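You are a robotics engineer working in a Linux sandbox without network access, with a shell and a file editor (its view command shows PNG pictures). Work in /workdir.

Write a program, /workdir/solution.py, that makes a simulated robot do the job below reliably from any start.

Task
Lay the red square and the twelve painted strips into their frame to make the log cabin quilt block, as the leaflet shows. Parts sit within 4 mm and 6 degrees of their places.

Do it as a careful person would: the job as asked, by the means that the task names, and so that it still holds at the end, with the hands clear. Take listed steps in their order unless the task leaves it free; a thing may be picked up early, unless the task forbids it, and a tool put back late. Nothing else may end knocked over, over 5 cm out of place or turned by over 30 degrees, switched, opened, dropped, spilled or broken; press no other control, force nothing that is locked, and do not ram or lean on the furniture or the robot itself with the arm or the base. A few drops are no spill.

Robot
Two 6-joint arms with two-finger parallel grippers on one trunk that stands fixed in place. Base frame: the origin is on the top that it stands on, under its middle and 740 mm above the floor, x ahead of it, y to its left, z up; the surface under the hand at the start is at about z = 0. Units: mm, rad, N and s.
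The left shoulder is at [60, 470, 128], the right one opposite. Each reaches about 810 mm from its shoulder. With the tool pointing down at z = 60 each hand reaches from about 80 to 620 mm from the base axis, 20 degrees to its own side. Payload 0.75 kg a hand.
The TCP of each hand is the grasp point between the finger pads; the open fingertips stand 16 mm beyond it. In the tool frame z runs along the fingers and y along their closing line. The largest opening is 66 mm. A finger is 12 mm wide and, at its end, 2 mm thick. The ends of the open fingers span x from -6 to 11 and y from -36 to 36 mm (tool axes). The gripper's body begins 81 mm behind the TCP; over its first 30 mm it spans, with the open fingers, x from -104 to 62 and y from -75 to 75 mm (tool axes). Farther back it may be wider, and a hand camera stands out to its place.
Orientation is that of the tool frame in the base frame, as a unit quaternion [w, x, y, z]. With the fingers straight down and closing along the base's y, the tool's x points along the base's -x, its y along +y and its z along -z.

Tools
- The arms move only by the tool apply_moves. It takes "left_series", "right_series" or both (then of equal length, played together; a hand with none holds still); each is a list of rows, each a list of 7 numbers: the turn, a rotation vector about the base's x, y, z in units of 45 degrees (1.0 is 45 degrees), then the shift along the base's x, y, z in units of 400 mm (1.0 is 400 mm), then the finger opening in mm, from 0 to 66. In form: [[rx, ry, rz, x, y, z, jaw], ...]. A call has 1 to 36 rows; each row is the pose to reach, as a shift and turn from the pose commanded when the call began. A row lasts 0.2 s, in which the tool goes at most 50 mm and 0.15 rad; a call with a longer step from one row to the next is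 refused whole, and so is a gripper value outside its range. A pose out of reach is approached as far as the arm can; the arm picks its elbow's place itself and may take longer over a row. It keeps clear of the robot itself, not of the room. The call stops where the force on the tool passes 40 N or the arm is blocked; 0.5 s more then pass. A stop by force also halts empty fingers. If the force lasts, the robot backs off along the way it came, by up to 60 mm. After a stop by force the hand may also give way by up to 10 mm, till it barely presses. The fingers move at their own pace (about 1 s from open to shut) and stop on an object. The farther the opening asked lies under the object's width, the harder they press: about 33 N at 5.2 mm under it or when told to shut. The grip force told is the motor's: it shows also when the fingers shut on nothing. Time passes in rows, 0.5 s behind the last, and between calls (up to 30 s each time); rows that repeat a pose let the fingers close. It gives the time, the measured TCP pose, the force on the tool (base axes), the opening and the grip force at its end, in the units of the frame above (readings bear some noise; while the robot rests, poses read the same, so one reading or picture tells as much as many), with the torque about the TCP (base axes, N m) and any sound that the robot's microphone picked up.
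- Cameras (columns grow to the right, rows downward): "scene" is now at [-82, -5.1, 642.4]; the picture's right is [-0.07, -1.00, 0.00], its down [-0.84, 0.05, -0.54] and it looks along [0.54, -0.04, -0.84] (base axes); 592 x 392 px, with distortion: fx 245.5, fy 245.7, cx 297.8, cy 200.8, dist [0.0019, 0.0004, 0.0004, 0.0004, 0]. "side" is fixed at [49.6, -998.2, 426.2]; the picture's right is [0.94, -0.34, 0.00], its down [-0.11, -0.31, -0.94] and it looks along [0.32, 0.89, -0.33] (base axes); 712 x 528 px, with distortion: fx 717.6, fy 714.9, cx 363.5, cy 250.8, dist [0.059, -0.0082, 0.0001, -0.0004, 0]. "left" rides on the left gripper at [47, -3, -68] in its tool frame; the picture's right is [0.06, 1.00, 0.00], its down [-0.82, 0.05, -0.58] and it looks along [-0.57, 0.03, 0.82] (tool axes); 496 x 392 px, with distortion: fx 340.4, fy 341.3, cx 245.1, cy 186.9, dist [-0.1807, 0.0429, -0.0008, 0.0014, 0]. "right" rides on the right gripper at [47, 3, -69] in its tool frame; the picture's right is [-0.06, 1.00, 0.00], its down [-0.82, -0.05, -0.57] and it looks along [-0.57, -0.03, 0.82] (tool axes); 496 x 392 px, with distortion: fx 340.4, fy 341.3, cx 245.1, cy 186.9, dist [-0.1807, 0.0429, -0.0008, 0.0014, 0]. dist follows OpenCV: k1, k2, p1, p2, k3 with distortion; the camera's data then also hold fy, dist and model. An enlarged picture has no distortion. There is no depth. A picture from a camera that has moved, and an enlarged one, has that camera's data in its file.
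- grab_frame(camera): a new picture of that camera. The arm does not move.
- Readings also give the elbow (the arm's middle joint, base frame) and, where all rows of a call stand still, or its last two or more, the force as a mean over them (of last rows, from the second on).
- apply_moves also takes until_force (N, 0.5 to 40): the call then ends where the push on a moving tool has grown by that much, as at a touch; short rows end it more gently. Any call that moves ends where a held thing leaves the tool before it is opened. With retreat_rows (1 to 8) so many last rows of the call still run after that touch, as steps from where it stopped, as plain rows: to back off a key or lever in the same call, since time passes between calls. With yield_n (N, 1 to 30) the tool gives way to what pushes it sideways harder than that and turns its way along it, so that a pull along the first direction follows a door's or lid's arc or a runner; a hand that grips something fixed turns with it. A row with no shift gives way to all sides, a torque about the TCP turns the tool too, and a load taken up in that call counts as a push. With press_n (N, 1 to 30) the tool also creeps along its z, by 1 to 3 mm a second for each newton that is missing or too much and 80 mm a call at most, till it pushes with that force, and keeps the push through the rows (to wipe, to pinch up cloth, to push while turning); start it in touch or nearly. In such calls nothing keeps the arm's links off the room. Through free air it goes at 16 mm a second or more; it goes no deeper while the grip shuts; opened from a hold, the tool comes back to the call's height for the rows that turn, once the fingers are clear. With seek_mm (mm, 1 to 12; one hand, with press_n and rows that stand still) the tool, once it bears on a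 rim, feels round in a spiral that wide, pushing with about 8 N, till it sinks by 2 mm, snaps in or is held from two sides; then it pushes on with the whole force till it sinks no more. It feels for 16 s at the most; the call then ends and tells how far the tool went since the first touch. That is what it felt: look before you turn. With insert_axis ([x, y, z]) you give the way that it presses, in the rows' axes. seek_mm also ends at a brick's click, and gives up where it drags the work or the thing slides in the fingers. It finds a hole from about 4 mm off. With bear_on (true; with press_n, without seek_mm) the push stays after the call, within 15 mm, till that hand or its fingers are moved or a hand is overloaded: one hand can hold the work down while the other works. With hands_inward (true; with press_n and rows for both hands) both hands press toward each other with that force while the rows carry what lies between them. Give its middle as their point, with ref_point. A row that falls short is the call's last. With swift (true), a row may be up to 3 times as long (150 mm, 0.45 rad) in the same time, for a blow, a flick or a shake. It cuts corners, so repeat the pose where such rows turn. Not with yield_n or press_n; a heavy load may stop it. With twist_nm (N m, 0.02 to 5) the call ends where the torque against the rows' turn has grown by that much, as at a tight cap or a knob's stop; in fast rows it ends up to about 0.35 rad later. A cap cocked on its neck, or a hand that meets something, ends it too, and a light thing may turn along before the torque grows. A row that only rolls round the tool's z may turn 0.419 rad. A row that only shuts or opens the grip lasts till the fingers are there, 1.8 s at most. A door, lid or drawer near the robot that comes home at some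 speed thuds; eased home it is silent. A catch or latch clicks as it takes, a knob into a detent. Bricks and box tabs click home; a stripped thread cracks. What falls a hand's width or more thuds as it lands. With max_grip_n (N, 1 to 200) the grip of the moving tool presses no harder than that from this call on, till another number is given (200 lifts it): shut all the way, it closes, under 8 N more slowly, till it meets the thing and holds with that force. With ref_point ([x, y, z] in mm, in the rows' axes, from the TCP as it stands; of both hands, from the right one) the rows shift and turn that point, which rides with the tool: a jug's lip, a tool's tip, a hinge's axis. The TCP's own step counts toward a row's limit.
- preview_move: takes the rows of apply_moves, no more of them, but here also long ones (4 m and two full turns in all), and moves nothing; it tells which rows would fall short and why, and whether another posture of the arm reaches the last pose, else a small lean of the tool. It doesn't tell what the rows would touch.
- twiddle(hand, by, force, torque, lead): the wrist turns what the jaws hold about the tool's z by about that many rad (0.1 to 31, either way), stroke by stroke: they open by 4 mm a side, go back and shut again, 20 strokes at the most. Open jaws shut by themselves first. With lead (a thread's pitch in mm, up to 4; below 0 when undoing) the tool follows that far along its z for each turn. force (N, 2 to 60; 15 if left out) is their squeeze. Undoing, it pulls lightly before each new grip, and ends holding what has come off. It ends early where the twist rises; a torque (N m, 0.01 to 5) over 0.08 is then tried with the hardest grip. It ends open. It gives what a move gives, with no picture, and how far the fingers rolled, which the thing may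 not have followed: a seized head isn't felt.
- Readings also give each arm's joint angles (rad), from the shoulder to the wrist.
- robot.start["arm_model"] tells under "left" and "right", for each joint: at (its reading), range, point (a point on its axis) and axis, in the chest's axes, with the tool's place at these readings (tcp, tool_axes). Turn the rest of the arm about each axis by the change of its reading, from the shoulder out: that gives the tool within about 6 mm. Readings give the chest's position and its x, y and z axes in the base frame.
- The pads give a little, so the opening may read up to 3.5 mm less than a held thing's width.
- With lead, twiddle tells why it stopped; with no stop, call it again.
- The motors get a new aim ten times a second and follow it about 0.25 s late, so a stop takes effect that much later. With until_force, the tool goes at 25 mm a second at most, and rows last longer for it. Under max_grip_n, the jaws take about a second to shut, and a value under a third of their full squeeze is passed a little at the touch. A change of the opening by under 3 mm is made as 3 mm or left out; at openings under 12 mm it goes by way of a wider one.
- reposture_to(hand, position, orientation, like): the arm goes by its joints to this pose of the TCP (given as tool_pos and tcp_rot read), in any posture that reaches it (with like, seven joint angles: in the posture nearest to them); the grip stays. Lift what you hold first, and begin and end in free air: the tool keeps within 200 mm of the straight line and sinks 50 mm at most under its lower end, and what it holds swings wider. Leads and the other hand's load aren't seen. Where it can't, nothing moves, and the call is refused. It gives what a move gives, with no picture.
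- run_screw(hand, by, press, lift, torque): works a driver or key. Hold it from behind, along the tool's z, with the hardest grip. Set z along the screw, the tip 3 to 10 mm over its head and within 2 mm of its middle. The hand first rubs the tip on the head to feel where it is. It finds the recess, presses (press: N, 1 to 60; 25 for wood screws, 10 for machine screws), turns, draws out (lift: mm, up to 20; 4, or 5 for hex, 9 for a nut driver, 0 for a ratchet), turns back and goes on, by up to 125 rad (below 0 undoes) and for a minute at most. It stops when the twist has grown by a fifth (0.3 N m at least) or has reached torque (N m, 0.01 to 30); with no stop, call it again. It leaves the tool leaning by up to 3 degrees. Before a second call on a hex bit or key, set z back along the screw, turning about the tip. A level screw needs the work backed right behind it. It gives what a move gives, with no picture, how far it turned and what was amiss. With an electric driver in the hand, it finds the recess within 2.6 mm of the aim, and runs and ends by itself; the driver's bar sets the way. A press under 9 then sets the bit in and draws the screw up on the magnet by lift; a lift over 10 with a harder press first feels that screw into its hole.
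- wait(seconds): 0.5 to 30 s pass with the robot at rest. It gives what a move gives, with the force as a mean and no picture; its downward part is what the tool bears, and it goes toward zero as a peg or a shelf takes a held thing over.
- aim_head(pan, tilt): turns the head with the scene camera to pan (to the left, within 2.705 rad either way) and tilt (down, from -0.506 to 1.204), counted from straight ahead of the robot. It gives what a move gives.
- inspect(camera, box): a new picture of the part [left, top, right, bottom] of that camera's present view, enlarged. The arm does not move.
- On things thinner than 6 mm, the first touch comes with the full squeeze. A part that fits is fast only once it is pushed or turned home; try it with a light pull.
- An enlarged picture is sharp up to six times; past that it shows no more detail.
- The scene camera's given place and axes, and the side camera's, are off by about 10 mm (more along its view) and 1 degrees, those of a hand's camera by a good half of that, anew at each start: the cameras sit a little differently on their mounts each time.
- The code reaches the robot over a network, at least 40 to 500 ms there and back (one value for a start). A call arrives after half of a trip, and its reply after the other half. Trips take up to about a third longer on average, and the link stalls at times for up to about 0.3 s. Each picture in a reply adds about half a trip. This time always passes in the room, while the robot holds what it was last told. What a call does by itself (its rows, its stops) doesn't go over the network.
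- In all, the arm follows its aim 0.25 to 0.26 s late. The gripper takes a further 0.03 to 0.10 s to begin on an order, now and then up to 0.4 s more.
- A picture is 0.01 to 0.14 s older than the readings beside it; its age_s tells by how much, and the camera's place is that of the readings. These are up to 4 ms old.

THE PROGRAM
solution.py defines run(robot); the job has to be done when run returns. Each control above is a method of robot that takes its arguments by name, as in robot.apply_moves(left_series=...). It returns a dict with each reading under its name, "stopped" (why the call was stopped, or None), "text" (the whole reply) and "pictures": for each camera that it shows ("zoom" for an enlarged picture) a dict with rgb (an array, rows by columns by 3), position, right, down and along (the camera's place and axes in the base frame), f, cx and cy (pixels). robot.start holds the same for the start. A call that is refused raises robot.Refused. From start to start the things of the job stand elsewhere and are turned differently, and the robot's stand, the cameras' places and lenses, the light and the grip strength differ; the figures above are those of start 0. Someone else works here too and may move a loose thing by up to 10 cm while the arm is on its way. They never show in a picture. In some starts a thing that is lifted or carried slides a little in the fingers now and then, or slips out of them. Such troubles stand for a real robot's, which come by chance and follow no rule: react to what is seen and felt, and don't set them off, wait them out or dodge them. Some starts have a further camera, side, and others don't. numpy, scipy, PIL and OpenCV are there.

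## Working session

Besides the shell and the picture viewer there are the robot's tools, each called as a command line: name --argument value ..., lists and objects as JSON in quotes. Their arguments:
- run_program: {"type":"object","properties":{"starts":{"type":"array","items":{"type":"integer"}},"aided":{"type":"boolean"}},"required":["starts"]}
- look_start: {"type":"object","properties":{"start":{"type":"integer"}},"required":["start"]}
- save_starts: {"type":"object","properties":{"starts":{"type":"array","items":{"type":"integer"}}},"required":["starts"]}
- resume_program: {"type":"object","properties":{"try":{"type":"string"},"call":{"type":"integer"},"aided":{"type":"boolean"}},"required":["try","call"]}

Start 0 reads:
t: 0.0
left_tool_pos: [308.2, 173.7, 256.2]
left_tcp_rot: [-0.007, 0.002, 1.0, 0.008]
left_wrist_force: [-0.4, 0.5, 0.5]
left_ft_torque: [0.03, -0.03, -0.02]
left_width: 65.9
left_gripper_force: 0.0
left_joint angles: [0.873, 0.112, 0.0, 1.337, 0.002, 1.714, 0.867]
left_elbow: [119.8, 398.8, 418.8]
right_tool_pos: [326.6, -131.9, 224.2]
right_tcp_rot: [-0.007, -0.004, 1.0, -0.009]
right_wrist_force: [-0.5, -0.1, -0.1]
right_ft_torque: [0.02, 0.01, -0.04]
right_width: 65.9
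right_gripper_force: 0.0
right_joint angles: [0.902, 0.264, 0.0, 1.234, 0.0, 1.667, 0.895]
right_elbow: [143.9, -363.0, 401.9]
chest position: [0.1, -0.1, 128.1]
chest axes: [[1.0, 0.0, 0.0], [0.0, 1.0, 0.0], [0.0, 0.0, 1.0]]
head pan, tilt: [-0.065, 0.995]
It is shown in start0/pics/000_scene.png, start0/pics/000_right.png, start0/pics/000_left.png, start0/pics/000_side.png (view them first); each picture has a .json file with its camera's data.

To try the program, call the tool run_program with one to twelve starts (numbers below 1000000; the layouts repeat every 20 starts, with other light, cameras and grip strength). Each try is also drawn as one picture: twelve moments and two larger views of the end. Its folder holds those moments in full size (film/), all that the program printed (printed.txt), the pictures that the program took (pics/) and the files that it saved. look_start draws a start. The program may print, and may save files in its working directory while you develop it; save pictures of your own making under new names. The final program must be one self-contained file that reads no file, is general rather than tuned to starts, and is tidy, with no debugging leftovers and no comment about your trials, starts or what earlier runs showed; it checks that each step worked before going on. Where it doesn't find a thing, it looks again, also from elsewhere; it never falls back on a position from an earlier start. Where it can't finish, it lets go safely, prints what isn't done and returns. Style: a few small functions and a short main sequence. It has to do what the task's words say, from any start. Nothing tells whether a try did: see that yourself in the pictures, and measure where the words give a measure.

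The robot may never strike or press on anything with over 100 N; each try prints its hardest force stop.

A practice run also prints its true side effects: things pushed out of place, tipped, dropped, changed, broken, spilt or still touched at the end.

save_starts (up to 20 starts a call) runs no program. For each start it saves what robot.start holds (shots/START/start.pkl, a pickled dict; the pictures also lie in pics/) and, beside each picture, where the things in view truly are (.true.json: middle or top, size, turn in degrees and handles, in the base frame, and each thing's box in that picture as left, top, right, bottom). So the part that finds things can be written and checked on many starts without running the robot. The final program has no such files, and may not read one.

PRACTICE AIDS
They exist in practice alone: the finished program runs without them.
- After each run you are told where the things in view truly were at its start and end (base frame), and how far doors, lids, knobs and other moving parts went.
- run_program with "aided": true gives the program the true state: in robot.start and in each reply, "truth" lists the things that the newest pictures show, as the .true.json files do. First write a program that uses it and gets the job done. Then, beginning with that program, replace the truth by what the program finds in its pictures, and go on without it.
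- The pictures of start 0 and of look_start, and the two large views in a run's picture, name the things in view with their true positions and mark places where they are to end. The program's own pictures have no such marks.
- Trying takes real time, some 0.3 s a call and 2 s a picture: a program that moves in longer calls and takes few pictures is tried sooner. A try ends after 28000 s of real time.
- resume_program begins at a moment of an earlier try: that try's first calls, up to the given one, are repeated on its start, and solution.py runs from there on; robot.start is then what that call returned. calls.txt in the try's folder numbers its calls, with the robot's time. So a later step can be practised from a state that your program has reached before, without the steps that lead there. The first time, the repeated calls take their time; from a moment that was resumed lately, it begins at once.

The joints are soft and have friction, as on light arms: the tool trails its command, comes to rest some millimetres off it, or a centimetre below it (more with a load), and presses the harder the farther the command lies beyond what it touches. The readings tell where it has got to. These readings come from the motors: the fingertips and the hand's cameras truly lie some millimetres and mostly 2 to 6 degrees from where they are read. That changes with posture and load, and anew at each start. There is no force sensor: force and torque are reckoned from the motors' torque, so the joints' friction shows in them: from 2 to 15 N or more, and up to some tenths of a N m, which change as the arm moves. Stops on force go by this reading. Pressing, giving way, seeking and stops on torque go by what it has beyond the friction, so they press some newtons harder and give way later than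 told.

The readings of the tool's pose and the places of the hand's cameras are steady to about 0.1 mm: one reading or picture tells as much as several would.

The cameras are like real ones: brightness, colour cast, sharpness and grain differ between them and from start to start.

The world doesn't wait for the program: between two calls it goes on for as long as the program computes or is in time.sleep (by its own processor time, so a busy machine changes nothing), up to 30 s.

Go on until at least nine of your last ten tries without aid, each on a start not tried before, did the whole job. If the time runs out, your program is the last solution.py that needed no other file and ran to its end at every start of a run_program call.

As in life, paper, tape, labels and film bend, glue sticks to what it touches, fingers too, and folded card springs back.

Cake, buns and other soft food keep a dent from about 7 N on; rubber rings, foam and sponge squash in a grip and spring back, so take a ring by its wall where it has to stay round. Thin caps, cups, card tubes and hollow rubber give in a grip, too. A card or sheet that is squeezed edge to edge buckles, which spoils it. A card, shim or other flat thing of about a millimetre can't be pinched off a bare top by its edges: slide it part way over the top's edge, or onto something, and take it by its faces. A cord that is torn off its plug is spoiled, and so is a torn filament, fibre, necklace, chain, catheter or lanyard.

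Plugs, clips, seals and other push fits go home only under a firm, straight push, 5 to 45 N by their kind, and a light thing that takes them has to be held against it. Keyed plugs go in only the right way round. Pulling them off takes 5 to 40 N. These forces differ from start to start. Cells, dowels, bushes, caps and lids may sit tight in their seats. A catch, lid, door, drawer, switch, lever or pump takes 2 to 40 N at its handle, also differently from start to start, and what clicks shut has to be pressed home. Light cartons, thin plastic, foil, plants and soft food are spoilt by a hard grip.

```bash
cd /workdir; ls -laR . | head -50; for f in start0/pics/*.json; do echo $f; cat $f; echo; done; nproc; free -g; python3 -V
```

```text
.:
total 16
drwxr-xr-x  4 agent agent 4096 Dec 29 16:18 .
drwxr-xr-x 22 root  root  4096 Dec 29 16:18 ..
drwxr-xr-x  2 agent agent 4096 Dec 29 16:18 pics
drwxr-xr-x  3 agent agent 4096 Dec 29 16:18 start0

./pics:
total 8
drwxr-xr-x 2 agent agent 4096 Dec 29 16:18 .
drwxr-xr-x 4 agent agent 4096 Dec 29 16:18 ..

./start0:
total 12
drwxr-xr-x 3 agent agent 4096 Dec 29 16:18 .
drwxr-xr-x 4 agent agent 4096 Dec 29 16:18 ..
drwxr-xr-x 2 agent agent 4096 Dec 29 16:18 pics

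./start0/pics:
total 1524
drwxr-xr-x 2 agent agent   4096 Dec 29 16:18 .
drwxr-xr-x 3 agent agent   4096 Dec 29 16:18 ..
-rw-r--r-- 1 agent agent    273 Jan  1  1970 000_left.json
-rw-r--r-- 1 agent agent 315906 Jan  1  1970 000_left.png
-rw-r--r-- 1 agent agent    275 Jan  1  1970 000_right.json
-rw-r--r-- 1 agent agent 295010 Jan  1  1970 000_right.png
-rw-r--r-- 1 agent agent    272 Jan  1  1970 000_scene.json
-rw-r--r-- 1 agent agent 357237 Jan  1  1970 000_scene.png
-rw-r--r-- 1 agent agent    273 Jan  1  1970 000_side.json
-rw-r--r-- 1 agent agent 553178 Jan  1  1970 000_side.png
start0/pics/000_left.json
{"position": [262.2, 171.2, 325.4], "right": [-0.0551, 0.9983, 0.0152], "down": [0.8243, 0.037, 0.5651], "along": [0.5635, 0.0437, -0.8249], "f": 340.4, "cx": 245.1, "cy": 186.9, "fy": 341.3, "dist": [-0.1807, 0.0429, -0.0008, 0.0014, 0], "model": "radial", "age_s": 0.055}
start0/pics/000_right.json
{"position": [280.1, -128.0, 293.0], "right": [0.0524, 0.9985, -0.0187], "down": [0.8248, -0.0327, 0.5645], "along": [0.563, -0.045, -0.8252], "f": 340.4, "cx": 245.1, "cy": 186.9, "fy": 341.3, "dist": [-0.1807, 0.0429, -0.0008, 0.0014, 0], "model": "radial", "age_s": 0.026}
start0/pics/000_scene.json
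{"position": [-82.0, -5.1, 642.4], "right": [-0.0651, -0.9979, 0.0], "down": [-0.8373, 0.0546, -0.5439], "along": [0.5428, -0.0354, -0.8391], "f": 245.5, "cx": 297.8, "cy": 200.8, "fy": 245.7, "dist": [0.0019, 0.0004, 0.0004, 0.0004, 0], "model": "radial", "age_s": 0.028}
start0/pics/000_side.json
{"position": [49.6, -998.2, 426.2], "right": [0.9402, -0.3407, 0.0], "down": [-0.1119, -0.3087, -0.9445], "along": [0.3218, 0.8881, -0.3284], "f": 717.6, "cx": 363.5, "cy": 250.8, "fy": 714.9, "dist": [0.059, -0.0082, 0.0001, -0.0004, 0], "model": "radial", "age_s": 0.021}
2
               total        used        free      shared  buff/cache   available
Mem:               3           0           3           0           0           3
Swap:              0           0           0
Python 3.13.15
```

View /workdir/start0/pics/000_scene.png

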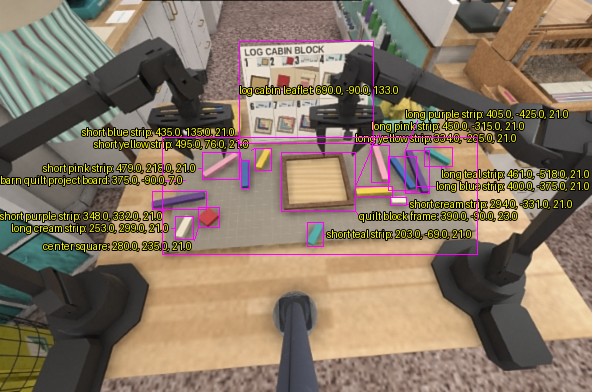

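View /workdir/start0/pics/000_right.png

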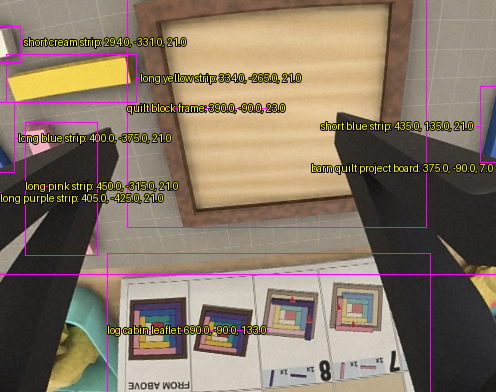

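View /workdir/start0/pics/000_left.png

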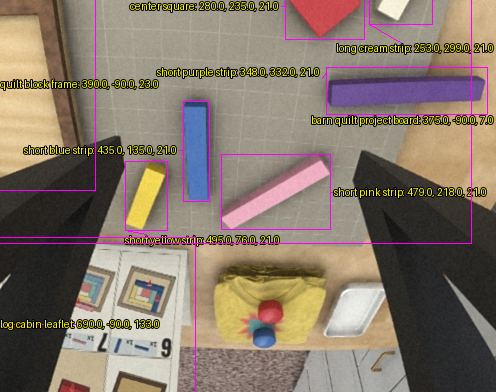

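View /workdir/start0/pics/000_side.png

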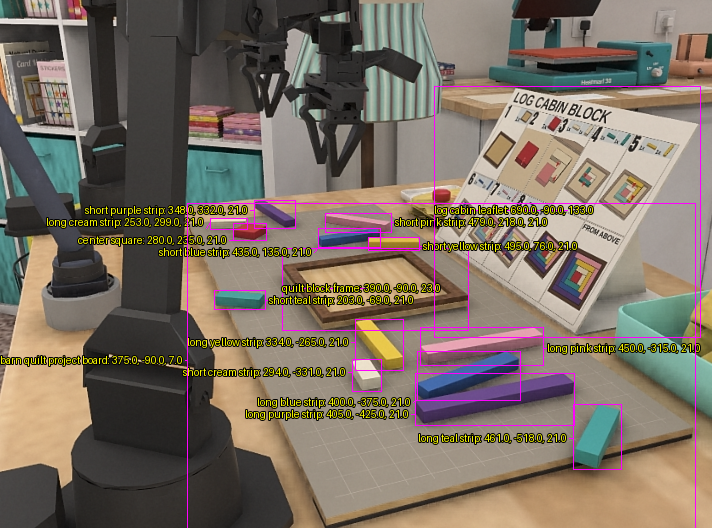

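save_starts --starts '[0,1,2,3,4,5,6,7,8,9,10,11,12,13,14,15,16,17,18,19]'

```text
shots/0: start.pkl, pics/000_scene.true.json, pics/000_right.true.json, pics/000_left.true.json, pics/000_side.true.json
shots/1: start.pkl, pics/000_scene.true.json, pics/000_right.true.json, pics/000_left.true.json, pics/000_side.true.json
shots/2: start.pkl, pics/000_scene.true.json, pics/000_right.true.json, pics/000_left.true.json, pics/000_side.true.json
shots/3: start.pkl, pics/000_scene.true.json, pics/000_right.true.json, pics/000_left.true.json, pics/000_side.true.json
shots/4: start.pkl, pics/000_scene.true.json, pics/000_right.true.json, pics/000_left.true.json, pics/000_side.true.json
shots/5: start.pkl, pics/000_scene.true.json, pics/000_right.true.json, pics/000_left.true.json, pics/000_side.true.json
shots/6: start.pkl, pics/000_scene.true.json, pics/000_right.true.json, pics/000_left.true.json, pics/000_side.true.json
shots/7: start.pkl, pics/000_scene.true.json, pics/000_right.true.json, pics/000_left.true.json, pics/000_side.true.json
shots/8: start.pkl, pics/000_scene.true.json, pics/000_right.true.json, pics/000_left.true.json, pics/000_side.true.json
shots/9: start.pkl, pics/000_scene.true.json, pics/000_right.true.json, pics/000_left.true.json, pics/000_side.true.json
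shots/10: start.pkl, pics/000_scene.true.json, pics/000_right.true.json, pics/000_left.true.json, pics/000_side.true.json
shots/11: start.pkl, pics/000_scene.true.json, pics/000_right.true.json, pics/000_left.true.json, pics/000_side.true.json
shots/12: start.pkl, pics/000_scene.true.json, pics/000_right.true.json, pics/000_left.true.json, pics/000_side.true.json
shots/13: start.pkl, pics/000_scene.true.json, pics/000_right.true.json, pics/000_left.true.json, pics/000_side.true.json
shots/14: start.pkl, pics/000_scene.true.json, pics/000_right.true.json, pics/000_left.true.json, pics/000_side.true.json
shots/15: start.pkl, pics/000_scene.true.json, pics/000_right.true.json, pics/000_left.true.json, pics/000_side.true.json
shots/16: start.pkl, pics/000_scene.true.json, pics/000_right.true.json, pics/000_left.true.json, pics/000_side.true.json
shots/17: start.pkl, pics/000_scene.true.json, pics/000_right.true.json, pics/000_left.true.json, pics/000_side.true.json
shots/18: start.pkl, pics/000_scene.true.json, pics/000_right.true.json, pics/000_left.true.json, pics/000_side.true.json
shots/19: start.pkl, pics/000_scene.true.json, pics/000_right.true.json, pics/000_left.true.json, pics/000_side.true.json
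```

```bash
cd /workdir; ls shots/0 shots/0/pics; cat shots/0/pics/000_scene.true.json; python3 -c "
import pickle
s=pickle.load(open('shots/0/start.pkl','rb'))
for k,v in s.items():
    if k=='pictures':
        for c,p in v.items(): print(c,{a:(b if a!='rgb' else b.shape) for a,b in p.items()})
    else: print(k,':',v)
"; pip list 2>/dev/null
```

```text
shots/0:
pics
start.pkl

shots/0/pics:
000_left.json
000_left.png
000_left.true.json
000_right.json
000_right.png
000_right.true.json
000_scene.json
000_scene.png
000_scene.true.json
000_side.json
000_side.png
000_side.true.json
{"time_s": 0.0, "things": [{"name": "quilt block frame", "centre": [390.0, -90.0, 23.0], "size": [209.0, 209.0, 19.0], "yaw": 90.0, "tilt": 0, "foot_top_z": [13.0, 32.0], "box": [281, 152, 355, 211]}, {"name": "center square", "centre": [280.0, 235.0, 21.0], "size": [44.0, 44.0, 15.0], "yaw": 137.0, "tilt": 0, "foot_top_z": [13.0, 28.0], "box": [198, 207, 219, 227]}, {"name": "short cream strip", "centre": [294.0, -331.0, 21.0], "size": [44.0, 22.0, 15.0], "yaw": -93.0, "tilt": 0, "foot_top_z": [13.0, 28.0], "box": [390, 197, 406, 205]}, {"name": "long cream strip", "centre": [253.0, 299.0, 21.0], "size": [66.0, 22.0, 15.0], "yaw": 164.0, "tilt": 0, "foot_top_z": [13.0, 28.0], "box": [175, 216, 193, 239]}, {"name": "short teal strip", "centre": [203.0, -69.0, 21.0], "size": [66.0, 22.0, 15.0], "yaw": -32.0, "tilt": 0, "foot_top_z": [13.0, 28.0], "box": [307, 222, 323, 246]}, {"name": "long teal strip", "centre": [461.0, -518.0, 21.0], "size": [88.0, 22.0, 15.0], "yaw": 39.0, "tilt": 0, "foot_top_z": [13.0, 28.0], "box": [424, 147, 452, 166]}, {"name": "short yellow strip", "centre": [495.0, 76.0, 21.0], "size": [88.0, 22.0, 15.0], "yaw": -22.0, "tilt": 0, "foot_top_z": [13.0, 28.0], "box": [255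, 148, 271, 170]}, {"name": "long yellow strip", "centre": [334.0, -265.0, 21.0], "size": [110.0, 22.0, 15.0], "yaw": -90.0, "tilt": 0, "foot_top_z": [13.0, 28.0], "box": [355, 186, 392, 197]}, {"name": "short blue strip", "centre": [435.0, 135.0, 21.0], "size": [110.0, 22.0, 15.0], "yaw": -178.0, "tilt": 0, "foot_top_z": [13.0, 28.0], "box": [241, 160, 249, 188]}, {"name": "long blue strip", "centre": [400.0, -375.0, 21.0], "size": [132.0, 22.0, 15.0], "yaw": -167.0, "tilt": 0, "foot_top_z": [13.0, 28.0], "box": [388, 156, 416, 190]}, {"name": "short pink strip", "centre": [479.0, 218.0, 21.0], "size": [132.0, 22.0, 15.0], "yaw": -49.0, "tilt": 0, "foot_top_z": [13.0, 28.0], "box": [202, 152, 239, 179]}, {"name": "long pink strip", "centre": [450.0, -315.0, 21.0], "size": [154.0, 22.0, 15.0], "yaw": 179.0, "tilt": 0, "foot_top_z": [13.0, 28.0], "box": [371, 145, 389, 182]}, {"name": "short purple strip", "centre": [348.0, 332.0, 21.0], "size": [154.0, 22.0, 15.0], "yaw": 99.0, "tilt": 0, "foot_top_z": [13.0, 28.0], "box": [152, 191, 206, 209]}, {"name": "long purple strip", "centre": [405.0, -425.0, 21.0], "size": [176.0, 22.0, 15.0], "yaw": 179.0, "tilt": 0, "foot_top_z": [13.0, 28.0], "box": [405, 150, 429, 193]}, {"name": "barn quilt project board", "centre": [375.0, -90.0, 7.0], "size": [880.0, 380.0, 13.0], "yaw": -90.0, "tilt": 0, "foot_top_z": [0.0, 13.0], "box": [162, 137, 477, 254]}, {"name": "log cabin leaflet", "centre": [690.0, -90.0, 133.0], "size": [420.0, 193.0, 265.0], "yaw": -90.0, "tilt": 0, "foot_top_z": [0.0, 265.0], "box": [239, 41, 373, 143]}]}stopped : None
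text : t: 0.0
left_tool_pos: [308.2, 173.7, 256.2]
left_tcp_rot: [-0.007, 0.002, 1.0, 0.008]
left_wrist_force: [-0.4, 0.5, 0.5]
left_ft_torque: [0.03, -0.03, -0.02]
left_width: 65.9
left_gripper_force: 0.0
left_joint angles: [0.873, 0.112, 0.0, 1.337, 0.002, 1.714, 0.867]
left_elbow: [119.8, 398.8, 418.8]
right_tool_pos: [326.6, -131.9, 224.2]
right_tcp_rot: [-0.007, -0.004, 1.0, -0.009]
right_wrist_force: [-0.5, -0.1, -0.1]
right_ft_torque: [0.02, 0.01, -0.04]
right_width: 65.9
right_gripper_force: 0.0
right_joint angles: [0.902, 0.264, 0.0, 1.234, 0.0, 1.667, 0.895]
right_elbow: [143.9, -363.0, 401.9]
chest position: [0.1, -0.1, 128.1]
chest axes: [[1.0, 0.0, 0.0], [0.0, 1.0, 0.0], [0.0, 0.0, 1.0]]
head pan, tilt: [-0.065, 0.995]
t : 0.0
left_tool_pos : [308.2, 173.7, 256.2]
left_tcp_rot : [-0.007, 0.002, 1.0, 0.008]
left_wrist_force : [-0.4, 0.5, 0.5]
left_ft_torque : [0.03, -0.03, -0.02]
left_width : 65.9
left_gripper_force : 0.0
left_joint angles : [0.873, 0.112, 0.0, 1.337, 0.002, 1.714, 0.867]
left_elbow : [119.8, 398.8, 418.8]
right_tool_pos : [326.6, -131.9, 224.2]
right_tcp_rot : [-0.007, -0.004, 1.0, -0.009]
right_wrist_force : [-0.5, -0.1, -0.1]
right_ft_torque : [0.02, 0.01, -0.04]
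right_width : 65.9
right_gripper_force : 0.0
right_joint angles : [0.902, 0.264, 0.0, 1.234, 0.0, 1.667, 0.895]
right_elbow : [143.9, -363.0, 401.9]
chest position : [0.1, -0.1, 128.1]
chest axes : [[1.0, 0.0, 0.0], [0.0, 1.0, 0.0], [0.0, 0.0, 1.0]]
head pan, tilt : [-0.065, 0.995]
scene {'position': array([-82. ,  -5.1, 642.4]), 'right': array([-0.0651, -0.9979,  0.    ]), 'down': array([-0.8373,  0.0546, -0.5439]), 'along': array([ 0.5428, -0.0354, -0.8391]), 'f': 245.5, 'cx': 297.8, 'cy': 200.8, 'fy': 245.7, 'dist': array([0.0019, 0.0004, 0.0004, 0.0004, 0.    ]), 'model': 'radial', 'age_s': 0.028, 'rgb': (392, 592, 3)}
right {'position': array([ 280.1, -128. ,  293. ]), 'right': array([ 0.0524,  0.9985, -0.0187]), 'down': array([ 0.8248, -0.0327,  0.5645]), 'along': array([ 0.563 , -0.045 , -0.8252]), 'f': 340.4, 'cx': 245.1, 'cy': 186.9, 'fy': 341.3, 'dist': array([-0.1807,  0.0429, -0.0008,  0.0014,  0.    ]), 'model': 'radial', 'age_s': 0.026, 'rgb': (392, 496, 3)}
left {'position': array([262.2, 171.2, 325.4]), 'right': array([-0.0551,  0.9983,  0.0152]), 'down': array([0.8243, 0.037 , 0.5651]), 'along': array([ 0.5635,  0.0437, -0.8249]), 'f': 340.4, 'cx': 245.1, 'cy': 186.9, 'fy': 341.3, 'dist': array([-0.1807,  0.0429, -0.0008,  0.0014,  0.    ]), 'model': 'radial', 'age_s': 0.055, 'rgb': (392, 496, 3)}
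side {'position': array([  49.6, -998.2,  426.2]), 'right': array([ 0.9402, -0.3407,  0.    ]), 'down': array([-0.1119, -0.3087, -0.9445]), 'along': array([ 0.3218,  0.8881, -0.3284]), 'f': 717.6, 'cx': 363.5, 'cy': 250.8, 'fy': 714.9, 'dist': array([ 0.059 , -0.0082,  0.0001, -0.0004,  0.    ]), 'model': 'radial', 'age_s': 0.021, 'rgb': (528, 712, 3)}
arm_model : {'left': {'at': [0.87284, 0.11222, 0.0, 1.33675, 0.00087, 1.71339, 0.86778], 'range': [[-3.05433, 3.05433], [-1.81514, 1.22173], [0.0, 0.0], [0.03491, 3.10669], [-3.05433, 3.05433], [-1.8326, 2.19911], [-3.05433, 3.05433]], 'point': [[60.0, 470.0, -48.0], [60.0, 470.0, 0.0], [60.0, 470.0, 0.0], [119.6, 398.9, 291.5], [247.2, 246.8, 315.8], [311.0, 170.8, 328.0], [309.5, 172.4, 223.2]], 'axis': [[0.0, 0.0, -1.0], [0.7661, 0.6427, 0.0], [0.0, 0.0, 0.0], [0.7661, 0.6427, 0.0], [-0.6379, 0.7604, -0.1216], [0.7662, 0.6426, -0.0009], [0.0139, -0.0152, 0.9998]], 'slides': [False, False, False, False, False, False, False], 'tcp': [308.3, 173.8, 128.3], 'tool_axes': [[-0.9999, 0.0042, 0.0132], [0.0044, 0.9999, 0.0151], [-0.0131, 0.0152, -0.9998]]}, 'right': {'at': [0.90286, 0.26407, 0.0, 1.23412, 0.00087, 1.66609, 0.89466], 'range': [[-3.05433, 3.05433], [-1.81514, 1.22173], [0.0, 0.0], [0.03491, 3.10669], [-3.05433, 3.05433], [-1.8326, 2.19911], [-3.05433, 3.05433]], 'point': [[60.0, -470.0, -48.0], [60.0, -470.0, 0.0], [60.0, -470.0, 0.0], [144.1, -363.4, 274.1], [267.7, -206.8, 288.6], [329.4, -128.5, 295.9], [327.9, -130.3, 191.2]], 'axis': [[0.0, 0.0, 1.0], [-0.7851, 0.6194, 0.0], [0.0, 0.0, 0.0], [-0.7851, 0.6194, 0.0], [0.6178, 0.783, 0.0727], [-0.7851, 0.6194, 0.0008], [-0.0146, -0.0172, -0.9997]], 'slides': [False, False, False, False, False, False, False], 'tcp': [326.6, -131.9, 96.2], 'tool_axes': [[-0.9999,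 -0.0074, 0.014], [-0.0076, 0.9998, -0.0171], [-0.0138, -0.0172, -0.9998]]}}
```

```bash
cd /workdir; python3 -c "
import json,pickle
for s in range(20):
    t=json.load(open(f'shots/{s}/pics/000_scene.true.json'))
    st=pickle.load(open(f'shots/{s}/start.pkl','rb'))
    print('---',s, list(st['pictures']), st['left_tool_pos'], st['right_tool_pos'], st['head pan, tilt'], st['pictures']['scene']['position'], st['pictures']['scene']['f'],st['chest position'])
    for th in t['things']: print('   ',th['name'],th['centre'],th['size'],th['yaw'],th['tilt'],th['foot_top_z'])
" > all.txt; head -120 all.txt; grep -e '---' -e frame -e board -e leaflet all.txt
python3 -c "
from PIL import Image
for k in range(4):
    W=Image.new('RGB',(592*3,392*2))
    for i in range(6):
        s=k*6+i
        if s<20: W.paste(Image.open(f'shots/{s}/pics/000_scene.png'),(592*(i%3),392*(i//3)))
    W.save(f'pics/sheet{k}.png')
"; python3 -c "import cv2,scipy,numpy;print(cv2.__version__,scipy.__version__,numpy.__version__)"; python3 -c "import matplotlib"
```

```text
--- 0 ['scene', 'right', 'left', 'side'] [308.2, 173.7, 256.2] [326.6, -131.9, 224.2] [-0.065, 0.995] [-82.   -5.1 642.4] 245.5 [0.1, -0.1, 128.1]
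    quilt block frame [390.0, -90.0, 23.0] [209.0, 209.0, 19.0] 90.0 0 [13.0, 32.0]
    center square [280.0, 235.0, 21.0] [44.0, 44.0, 15.0] 137.0 0 [13.0, 28.0]
    short cream strip [294.0, -331.0, 21.0] [44.0, 22.0, 15.0] -93.0 0 [13.0, 28.0]
    long cream strip [253.0, 299.0, 21.0] [66.0, 22.0, 15.0] 164.0 0 [13.0, 28.0]
    short teal strip [203.0, -69.0, 21.0] [66.0, 22.0, 15.0] -32.0 0 [13.0, 28.0]
    long teal strip [461.0, -518.0, 21.0] [88.0, 22.0, 15.0] 39.0 0 [13.0, 28.0]
    short yellow strip [495.0, 76.0, 21.0] [88.0, 22.0, 15.0] -22.0 0 [13.0, 28.0]
    long yellow strip [334.0, -265.0, 21.0] [110.0, 22.0, 15.0] -90.0 0 [13.0, 28.0]
    short blue strip [435.0, 135.0, 21.0] [110.0, 22.0, 15.0] -178.0 0 [13.0, 28.0]
    long blue strip [400.0, -375.0, 21.0] [132.0, 22.0, 15.0] -167.0 0 [13.0, 28.0]
    short pink strip [479.0, 218.0, 21.0] [132.0, 22.0, 15.0] -49.0 0 [13.0, 28.0]
    long pink strip [450.0, -315.0, 21.0] [154.0, 22.0, 15.0] 179.0 0 [13.0, 28.0]
    short purple strip [348.0, 332.0, 21.0] [154.0, 22.0, 15.0] 99.0 0 [13.0, 28.0]
    long purple strip [405.0, -425.0, 21.0] [176.0, 22.0, 15.0] 179.0 0 [13.0, 28.0]
    barn quilt project board [375.0, -90.0, 7.0] [880.0, 380.0, 13.0] -90.0 0 [0.0, 13.0]
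    log cabin leaflet [690.0, -90.0, 133.0] [420.0, 193.0, 265.0] -90.0 0 [0.0, 265.0]
--- 1 ['scene', 'right', 'left', 'side'] [340.7, 243.0, 270.0] [279.7, -67.0, 271.9] [0.04, 0.939] [-77.8   3.3 646.9] 265.7 [-0.0, -0.1, 127.9]
    quilt block frame [314.0, 34.0, 23.0] [209.0, 209.0, 19.0] 4.0 0 [13.0, 32.0]
    center square [204.0, 218.0, 21.0] [44.0, 44.0, 15.0] 32.0 0 [13.0, 28.0]
    short cream strip [192.0, -183.0, 21.0] [44.0, 22.0, 15.0] -22.0 0 [13.0, 28.0]
    long cream strip [230.0, 366.0, 21.0] [66.0, 22.0, 15.0] -128.0 0 [13.0, 28.0]
    short teal strip [246.0, -303.0, 21.0] [66.0, 22.0, 15.0] -179.0 0 [13.0, 28.0]
    long teal strip [483.0, -422.0, 21.0] [88.0, 22.0, 15.0] -131.0 0 [13.0, 28.0]
    short yellow strip [435.0, 180.0, 21.0] [88.0, 22.0, 15.0] 178.0 0 [13.0, 28.0]
    long yellow strip [380.0, -165.0, 21.0] [110.0, 22.0, 15.0] 165.0 0 [13.0, 28.0]
    short blue strip [435.0, 235.0, 21.0] [110.0, 22.0, 15.0] -178.0 0 [13.0, 28.0]
    long blue strip [341.0, -451.0, 11.0] [132.0, 22.0, 15.0] -2.0 90 [0.0, 22.0]
    short pink strip [440.0, 290.0, 21.0] [132.0, 22.0, 15.0] -179.0 0 [13.0, 28.0]
    long pink strip [450.0, -215.0, 21.0] [154.0, 22.0, 15.0] 179.0 0 [13.0, 28.0]
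    short purple strip [489.0, 375.0, 21.0] [154.0, 22.0, 15.0] 175.0 0 [13.0, 28.0]
    long purple strip [492.0, -328.0, 21.0] [176.0, 22.0, 15.0] -175.0 0 [13.0, 28.0]
    barn quilt project board [375.0, 10.0, 7.0] [880.0, 380.0, 13.0] -90.0 0 [0.0, 13.0]
    red cloth weight [663.0, 338.0, 50.0] [36.0, 36.0, 20.0] 90.0 0 [40.0, 60.0]
--- 2 ['scene', 'right', 'left', 'side'] [356.4, 218.6, 224.5] [323.4, -139.8, 224.3] [-0.089, 1.072] [-88.   -6.4 636.7] 291.6 [-0.1, 0.2, 128.0]
    quilt block frame [390.0, -90.0, 23.0] [209.0, 209.0, 19.0] 90.0 0 [13.0, 32.0]
    center square [220.0, 40.0, 21.0] [44.0, 44.0, 15.0] 160.0 0 [13.0, 28.0]
    short cream strip [213.0, -166.0, 21.0] [44.0, 22.0, 15.0] -38.0 0 [13.0, 28.0]
    long cream strip [196.0, 157.0, 21.0] [66.0, 22.0, 15.0] -84.0 0 [13.0, 28.0]
    short teal strip [314.0, -367.0, 21.0] [66.0, 22.0, 15.0] 107.0 0 [13.0, 28.0]
    long teal strip [458.0, -500.0, 21.0] [88.0, 22.0, 15.0] 53.0 0 [13.0, 28.0]
    short yellow strip [364.0, 63.0, 21.0] [88.0, 22.0, 15.0] -2.0 0 [13.0, 28.0]
    long yellow strip [388.0, -258.0, 21.0] [110.0, 22.0, 15.0] -1.0 0 [13.0, 28.0]
    short blue strip [481.0, 233.0, 21.0] [110.0, 22.0, 15.0] -1.0 0 [13.0, 28.0]
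    long blue strip [533.0, -178.0, 21.0] [132.0, 22.0, 15.0] -78.0 0 [13.0, 28.0]
    short pink strip [454.0, 146.0, 21.0] [132.0, 22.0, 15.0] -22.0 0 [13.0, 28.0]
    long pink strip [450.0, -315.0, 21.0] [154.0, 22.0, 15.0] 179.0 0 [13.0, 28.0]
    short purple strip [377.0, 289.0, 21.0] [154.0, 22.0, 15.0] -178.0 0 [13.0, 28.0]
    long purple strip [471.0, -372.0, 21.0] [176.0, 22.0, 15.0] -1.0 0 [13.0, 28.0]
    barn quilt project board [375.0, -90.0, 7.0] [880.0, 380.0, 13.0] -90.0 0 [0.0, 13.0]
    red cloth weight [663.0, 238.0, 50.0] [36.0, 36.0, 20.0] 90.0 0 [40.0, 60.0]
--- 3 ['scene', 'right', 'left', 'side'] [325.7, 136.1, 224.4] [325.1, -137.4, 263.4] [-0.145, 0.86] [-73.4 -12.7 653.6] 294.0 [-0.0, -0.1, 128.3]
    quilt block frame [390.0, -90.0, 23.0] [209.0, 209.0, 19.0] 90.0 0 [13.0, 32.0]
    center square [267.0, 152.0, 21.0] [44.0, 44.0, 15.0] -122.0 0 [13.0, 28.0]
    short cream strip [208.0, -296.0, 21.0] [44.0, 22.0, 15.0] -35.0 0 [13.0, 28.0]
    long cream strip [210.0, 33.0, 21.0] [66.0, 22.0, 15.0] -68.0 0 [13.0, 28.0]
    short teal strip [217.0, -68.0, 21.0] [66.0, 22.0, 15.0] -70.0 0 [13.0, 28.0]
    long teal strip [365.0, -497.0, 21.0] [88.0, 22.0, 15.0] 22.0 0 [13.0, 28.0]
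    short yellow strip [503.0, 81.0, 21.0] [88.0, 22.0, 15.0] 7.0 0 [13.0, 28.0]
    long yellow strip [486.0, -260.0, 21.0] [110.0, 22.0, 15.0] 180.0 0 [13.0, 28.0]
    short blue strip [435.0, 135.0, 21.0] [110.0, 22.0, 15.0] -178.0 0 [13.0, 28.0]
    long blue strip [421.0, -318.0, 21.0] [132.0, 22.0, 15.0] 164.0 0 [13.0, 28.0]
    short pink strip [356.0, 245.0, 21.0] [132.0, 22.0, 15.0] -176.0 0 [13.0, 28.0]
    long pink strip [531.0, -389.0, 21.0] [154.0, 22.0, 15.0] -90.0 0 [13.0, 28.0]
    short purple strip [395.0, 300.0, 21.0] [154.0, 22.0, 15.0] -180.0 0 [13.0, 28.0]
    long purple strip [405.0, -425.0, 21.0] [176.0, 22.0, 15.0] 179.0 0 [13.0, 28.0]
    barn quilt project board [375.0, -90.0, 7.0] [880.0, 380.0, 13.0] -90.0 0 [0.0, 13.0]
    red cloth weight [663.0, 238.0, 50.0] [36.0, 36.0, 20.0] 90.0 0 [40.0, 60.0]
--- 4 ['scene', 'right', 'left', 'side'] [335.3, 111.7, 252.8] [334.8, -108.4, 223.6] [-0.206, 0.972] [-81.8 -16.5 644.3] 301.5 [-0.2, -0.1, 128.0]
    quilt block frame [390.0, -90.0, 23.0] [209.0, 209.0, 19.0] 90.0 0 [13.0, 32.0]
    center square [248.0, 93.0, 21.0] [44.0, 44.0, 15.0] -146.0 0 [13.0, 28.0]
    short cream strip [220.0, -83.0, 21.0] [44.0, 22.0, 15.0] -25.0 0 [13.0, 28.0]
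    long cream strip [225.0, 221.0, 21.0] [66.0, 22.0, 15.0] -90.0 0 [13.0, 28.0]
    short teal strip [203.0, -166.0, 21.0] [66.0, 22.0, 15.0] 124.0 0 [13.0, 28.0]
    long teal strip [490.0, -503.0, 21.0] [88.0, 22.0, 15.0] 55.0 0 [13.0, 28.0]
    short yellow strip [476.0, 64.0, 21.0] [88.0, 22.0, 15.0] 16.0 0 [13.0, 28.0]
    long yellow strip [498.0, -239.0, 21.0] [110.0, 22.0, 15.0] 162.0 0 [13.0, 28.0]
    short blue strip [435.0, 135.0, 21.0] [110.0, 22.0, 15.0] -178.0 0 [13.0, 28.0]
    long blue strip [526.0, -372.0, 21.0] [132.0, 22.0, 15.0] -4.0 0 [13.0, 28.0]
    short pink strip [440.0, 190.0, 21.0] [132.0, 22.0, 15.0] -179.0 0 [13.0, 28.0]
    long pink strip [450.0, -315.0, 21.0] [154.0, 22.0, 15.0] 179.0 0 [13.0, 28.0]
    short purple strip [381.0, 273.0, 21.0] [154.0, 22.0, 15.0] -152.0 0 [13.0, 28.0]
    long purple strip [340.0, -485.0, 21.0] [176.0, 22.0, 15.0] 151.0 0 [13.0, 28.0]
    barn quilt project board [375.0, -90.0, 7.0] [880.0, 380.0, 13.0] -90.0 0 [0.0, 13.0]
    log cabin leaflet [712.0, -109.0, 133.0] [420.0, 193.0, 265.0] -93.0 0 [0.0, 265.0]
--- 5 ['scene', 'right', 'left', 'side'] [322.1, 144.4, 224.5] [324.3, -137.4, 260.8] [-0.344, 0.895] [-79.7 -28.7 650.6] 253.4 [-0.1, -0.2, 128.0]
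    quilt block frame [390.0, -90.0, 23.0] [209.0, 209.0, 19.0] 90.0 0 [13.0, 32.0]
    center square [241.0, 88.0, 21.0] [44.0, 44.0, 15.0] 131.0 0 [13.0, 28.0]
    short cream strip [237.0, -123.0, 21.0] [44.0, 22.0, 15.0] 129.0 0 [13.0, 28.0]
    long cream strip [205.0, 166.0, 21.0] [66.0, 22.0, 15.0] 43.0 0 [13.0, 28.0]
    short teal strip [186.0, -285.0, 21.0] [66.0, 22.0, 15.0] 160.0 0 [13.0, 28.0]
    long teal strip [430.0, -539.0, 18.0] [88.0, 22.0, 15.0] 147.0 19 [-1.0, 36.0]
    short yellow strip [378.0, 59.0, 21.0] [88.0, 22.0, 15.0] -174.0 0 [13.0, 28.0]
    long yellow strip [435.0, -260.0, 21.0] [110.0, 22.0, 15.0] 180.0 0 [13.0, 28.0]
    short blue strip [463.0, 267.0, 21.0] [110.0, 22.0, 15.0] 125.0 0 [13.0, 28.0]
    long blue strip [440.0, -370.0, 21.0] [132.0, 22.0, 15.0] -178.0 0 [13.0, 28.0]
    short pink strip [549.0, -90.0, 21.0] [132.0, 22.0, 15.0] 82.0 0 [13.0, 28.0]
    long pink strip [450.0, -315.0, 21.0] [154.0, 22.0, 15.0] 179.0 0 [13.0, 28.0]
    short purple strip [316.0, 288.0, 21.0] [154.0, 22.0, 15.0] 180.0 0 [13.0, 28.0]
    long purple strip [405.0, -425.0, 21.0] [176.0, 22.0, 15.0] 179.0 0 [13.0, 28.0]
    barn quilt project board [375.0, -90.0, 7.0] [880.0, 380.0, 13.0] -90.0 0 [0.0, 13.0]
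    red cloth weight [663.0, 238.0, 50.0] [36.0, 36.0, 20.0] 90.0 0 [40.0, 60.0]
--- 6 ['scene', 'right', 'left', 'side'] [341.3, 91.2, 247.1] [325.5, -134.6, 249.9] [-0.037, 0.997] [-82.   -2.9 642.3] 253.5 [0.2, -0.1, 127.9]
    quilt block frame [390.0, -90.0, 23.0] [209.0, 209.0, 19.0] 90.0 0 [13.0, 32.0]
    center square [252.0, 243.0, 21.0] [44.0, 44.0, 15.0] -114.0 0 [13.0, 28.0]
    short cream strip [214.0, -288.0, 21.0] [44.0, 22.0, 15.0] -122.0 0 [13.0, 28.0]
    long cream strip [197.0, 61.0, 21.0] [66.0, 22.0, 15.0] -63.0 0 [13.0, 28.0]
    short teal strip [244.0, -392.0, 21.0] [66.0, 22.0, 15.0] 53.0 0 [13.0, 28.0]
    long teal strip [380.0, -514.0, 21.0] [88.0, 22.0, 15.0] 84.0 0 [13.0, 28.0]
    short yellow strip [507.0, 41.0, 21.0] [88.0, 22.0, 15.0] -1.0 0 [13.0, 28.0]
    long yellow strip [435.0, -260.0, 21.0] [110.0, 22.0, 15.0] 180.0 0 [13.0, 28.0]
    short blue strip [435.0, 135.0, 21.0] [110.0, 22.0, 15.0] -178.0 0 [13.0, 28.0]
    long blue strip [433.0, -380.0, 21.0] [132.0, 22.0, 15.0] -1.0 0 [13.0, 28.0]
    short pink strip [391.0, 232.0, 21.0] [132.0, 22.0, 15.0] -170.0 0 [13.0, 28.0]
    long pink strip [442.0, -533.0, 20.0] [154.0, 22.0, 15.0] 79.0 10 [0.0, 40.0]
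    short purple strip [341.0, 354.0, 20.0] [154.0, 22.0, 15.0] -90.0 10 [0.0, 40.0]
    long purple strip [323.0, -392.0, 21.0] [176.0, 22.0, 15.0] 78.0 0 [13.0, 28.0]
    barn quilt project board [375.0, -90.0, 7.0] [880.0, 380.0, 13.0] -90.0 0 [0.0, 13.0]
    log cabin leaflet [696.0, -118.0, 133.0] [420.0, 193.0, 265.0] -90.0 0 [0.0, 265.0]
--- 7 ['scene', 'right', 'left', 'side'] [327.5, 133.5, 256.5] [310.2, -168.9, 250.3] [-0.105, 0.984] [-81.5  -8.3 643.3] 229.5 [-0.0, -0.1, 128.0]
--- 0 ['scene', 'right', 'left', 'side'] [308.2, 173.7, 256.2] [326.6, -131.9, 224.2] [-0.065, 0.995] [-82.   -5.1 642.4] 245.5 [0.1, -0.1, 128.1]
    quilt block frame [390.0, -90.0, 23.0] [209.0, 209.0, 19.0] 90.0 0 [13.0, 32.0]
    barn quilt project board [375.0, -90.0, 7.0] [880.0, 380.0, 13.0] -90.0 0 [0.0, 13.0]
    log cabin leaflet [690.0, -90.0, 133.0] [420.0, 193.0, 265.0] -90.0 0 [0.0, 265.0]
--- 1 ['scene', 'right', 'left', 'side'] [340.7, 243.0, 270.0] [279.7, -67.0, 271.9] [0.04, 0.939] [-77.8   3.3 646.9] 265.7 [-0.0, -0.1, 127.9]
    quilt block frame [314.0, 34.0, 23.0] [209.0, 209.0, 19.0] 4.0 0 [13.0, 32.0]
    barn quilt project board [375.0, 10.0, 7.0] [880.0, 380.0, 13.0] -90.0 0 [0.0, 13.0]
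--- 2 ['scene', 'right', 'left', 'side'] [356.4, 218.6, 224.5] [323.4, -139.8, 224.3] [-0.089, 1.072] [-88.   -6.4 636.7] 291.6 [-0.1, 0.2, 128.0]
    quilt block frame [390.0, -90.0, 23.0] [209.0, 209.0, 19.0] 90.0 0 [13.0, 32.0]
    barn quilt project board [375.0, -90.0, 7.0] [880.0, 380.0, 13.0] -90.0 0 [0.0, 13.0]
--- 3 ['scene', 'right', 'left', 'side'] [325.7, 136.1, 224.4] [325.1, -137.4, 263.4] [-0.145, 0.86] [-73.4 -12.7 653.6] 294.0 [-0.0, -0.1, 128.3]
    quilt block frame [390.0, -90.0, 23.0] [209.0, 209.0, 19.0] 90.0 0 [13.0, 32.0]
    barn quilt project board [375.0, -90.0, 7.0] [880.0, 380.0, 13.0] -90.0 0 [0.0, 13.0]
--- 4 ['scene', 'right', 'left', 'side'] [335.3, 111.7, 252.8] [334.8, -108.4, 223.6] [-0.206, 0.972] [-81.8 -16.5 644.3] 301.5 [-0.2, -0.1, 128.0]
    quilt block frame [390.0, -90.0, 23.0] [209.0, 209.0, 19.0] 90.0 0 [13.0, 32.0]
    barn quilt project board [375.0, -90.0, 7.0] [880.0, 380.0, 13.0] -90.0 0 [0.0, 13.0]
    log cabin leaflet [712.0, -109.0, 133.0] [420.0, 193.0, 265.0] -93.0 0 [0.0, 265.0]
--- 5 ['scene', 'right', 'left', 'side'] [322.1, 144.4, 224.5] [324.3, -137.4, 260.8] [-0.344, 0.895] [-79.7 -28.7 650.6] 253.4 [-0.1, -0.2, 128.0]
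    quilt block frame [390.0, -90.0, 23.0] [209.0, 209.0, 19.0] 90.0 0 [13.0, 32.0]
    barn quilt project board [375.0, -90.0, 7.0] [880.0, 380.0, 13.0] -90.0 0 [0.0, 13.0]
--- 6 ['scene', 'right', 'left', 'side'] [341.3, 91.2, 247.1] [325.5, -134.6, 249.9] [-0.037, 0.997] [-82.   -2.9 642.3] 253.5 [0.2, -0.1, 127.9]
    quilt block frame [390.0, -90.0, 23.0] [209.0, 209.0, 19.0] 90.0 0 [13.0, 32.0]
    barn quilt project board [375.0, -90.0, 7.0] [880.0, 380.0, 13.0] -90.0 0 [0.0, 13.0]
    log cabin leaflet [696.0, -118.0, 133.0] [420.0, 193.0, 265.0] -90.0 0 [0.0, 265.0]
--- 7 ['scene', 'right', 'left', 'side'] [327.5, 133.5, 256.5] [310.2, -168.9, 250.3] [-0.105, 0.984] [-81.5  -8.3 643.3] 229.5 [-0.0, -0.1, 128.0]
    quilt block frame [426.0, -121.0, 23.0] [209.0, 209.0, 19.0] -94.0 0 [13.0, 32.0]
    barn quilt project board [375.0, -90.0, 7.0] [880.0, 380.0, 13.0] -90.0 0 [0.0, 13.0]
--- 8 ['scene', 'right', 'left', 'side'] [272.3, 97.7, 277.4] [318.5, -151.8, 224.9] [-0.321, 0.927] [-81.2 -26.2 647.9] 246.7 [-0.0, 0.2, 127.9]
    quilt block frame [390.0, -90.0, 23.0] [209.0, 209.0, 19.0] 90.0 0 [13.0, 32.0]
    barn quilt project board [375.0, -90.0, 7.0] [880.0, 380.0, 13.0] -90.0 0 [0.0, 13.0]
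    log cabin leaflet [738.0, -85.0, 133.0] [420.0, 193.0, 265.0] -91.0 0 [0.0, 265.0]
--- 9 ['scene', 'right', 'left', 'side'] [294.2, 197.6, 298.2] [347.1, -53.8, 223.6] [-0.124, 0.986] [-81.7  -9.7 643.1] 277.8 [-0.0, 0.1, 127.8]
    quilt block frame [428.0, -17.0, 23.0] [209.0, 209.0, 19.0] -175.0 0 [13.0, 32.0]
    barn quilt project board [375.0, -40.0, 7.0] [880.0, 380.0, 13.0] -90.0 0 [0.0, 13.0]
    log cabin leaflet [692.0, -59.0, 133.0] [420.0, 193.0, 265.0] -86.0 0 [0.0, 265.0]
--- 10 ['scene', 'right', 'left', 'side'] [330.5, 123.6, 224.5] [362.7, -206.9, 225.0] [-0.288, 0.932] [-80.6 -23.6 647.6] 260.3 [0.0, 0.2, 127.9]
    quilt block frame [390.0, -90.0, 23.0] [209.0, 209.0, 19.0] 90.0 0 [13.0, 32.0]
    barn quilt project board [375.0, -90.0, 7.0] [880.0, 380.0, 13.0] -90.0 0 [0.0, 13.0]
--- 11 ['scene', 'right', 'left', 'side'] [363.6, 205.8, 225.8] [318.3, -152.2, 253.8] [-0.164, 0.866] [-74.  -14.2 653.1] 272.9 [-0.0, -0.0, 127.9]
    quilt block frame [424.0, -116.0, 23.0] [209.0, 209.0, 19.0] 174.0 0 [13.0, 32.0]
    barn quilt project board [375.0, -90.0, 7.0] [880.0, 380.0, 13.0] -90.0 0 [0.0, 13.0]
--- 12 ['scene', 'right', 'left', 'side'] [347.1, 233.1, 255.9] [335.7, -104.4, 223.8] [-0.089, 0.97] [-80.4  -7.1 644.3] 277.2 [-0.1, -0.0, 127.9]
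    quilt block frame [392.0, -42.0, 23.0] [209.0, 209.0, 19.0] 90.0 0 [13.0, 32.0]
    barn quilt project board [377.0, -42.0, 7.0] [880.0, 380.0, 13.0] -90.0 0 [0.0, 13.0]
--- 13 ['scene', 'right', 'left', 'side'] [318.1, 153.8, 224.8] [332.1, -116.7, 224.4] [-0.201, 1.052] [-87.7 -14.7 638.1] 261.2 [0.0, 0.0, 127.8]
    quilt block frame [390.0, -90.0, 23.0] [209.0, 209.0, 19.0] 90.0 0 [13.0, 32.0]
    barn quilt project board [375.0, -90.0, 7.0] [880.0, 380.0, 13.0] -90.0 0 [0.0, 13.0]
--- 14 ['scene', 'right', 'left', 'side'] [335.6, 109.4, 223.6] [321.4, -142.9, 224.2] [-0.129, 0.972] [-80.7 -10.3 644.3] 228.1 [0.1, 0.1, 127.9]
    quilt block frame [388.0, -103.0, 23.0] [209.0, 209.0, 19.0] 92.0 0 [13.0, 32.0]
    barn quilt project board [373.0, -103.0, 7.0] [880.0, 380.0, 13.0] -88.0 0 [0.0, 13.0]
--- 15 ['scene', 'right', 'left', 'side'] [330.3, 123.8, 225.1] [315.2, -156.4, 225.3] [-0.108, 0.876] [-74.   -9.3 652.3] 227.9 [-0.2, 0.0, 127.9]
    quilt block frame [411.0, -83.0, 23.0] [209.0, 209.0, 19.0] 82.0 0 [13.0, 32.0]
    barn quilt project board [375.0, -90.0, 7.0] [880.0, 380.0, 13.0] -90.0 0 [0.0, 13.0]
--- 16 ['scene', 'right', 'left', 'side'] [275.8, 87.0, 275.4] [325.6, -133.7, 224.8] [-0.11, 1.007] [-83.2  -8.5 641.5] 266.1 [0.1, 0.2, 128.0]
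    quilt block frame [339.0, -86.0, 23.0] [209.0, 209.0, 19.0] 163.0 0 [13.0, 32.0]
    barn quilt project board [375.0, -90.0, 7.0] [880.0, 380.0, 13.0] -90.0 0 [0.0, 13.0]
    log cabin leaflet [737.0, -94.0, 133.0] [420.0, 193.0, 265.0] -88.0 0 [0.0, 265.0]
--- 17 ['scene', 'right', 'left', 'side'] [358.8, 213.9, 225.0] [272.5, -92.4, 270.5] [-0.052, 0.981] [-80.9  -4.1 643.5] 281.0 [0.1, 0.1, 128.0]
    quilt block frame [390.0, 10.0, 23.0] [209.0, 209.0, 19.0] 90.0 0 [13.0, 32.0]
    barn quilt project board [375.0, 10.0, 7.0] [880.0, 380.0, 13.0] -90.0 0 [0.0, 13.0]
--- 18 ['scene', 'right', 'left', 'side'] [315.4, 159.5, 245.9] [332.8, -115.9, 260.6] [-0.267, 1.154] [-96.8 -17.3 631.1] 226.7 [-0.0, -0.0, 128.0]
    quilt block frame [390.0, -90.0, 23.0] [209.0, 209.0, 19.0] 90.0 0 [13.0, 32.0]
    barn quilt project board [375.0, -90.0, 7.0] [880.0, 380.0, 13.0] -90.0 0 [0.0, 13.0]
--- 19 ['scene', 'right', 'left', 'side'] [333.3, 115.5, 223.9] [324.3, -136.0, 223.9] [-0.124, 0.829] [-71.2 -11.  656.4] 275.8 [0.2, -0.1, 127.9]
    quilt block frame [390.0, -90.0, 23.0] [209.0, 209.0, 19.0] 90.0 0 [13.0, 32.0]
    barn quilt project board [375.0, -90.0, 7.0] [880.0, 380.0, 13.0] -90.0 0 [0.0, 13.0]
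4.12.0 1.16.1 2.3.5Traceback (most recent call last):
  File "<string>", line 1, in <module>
    import matplotlib
ModuleNotFoundError: No module named 'matplotlib'
```

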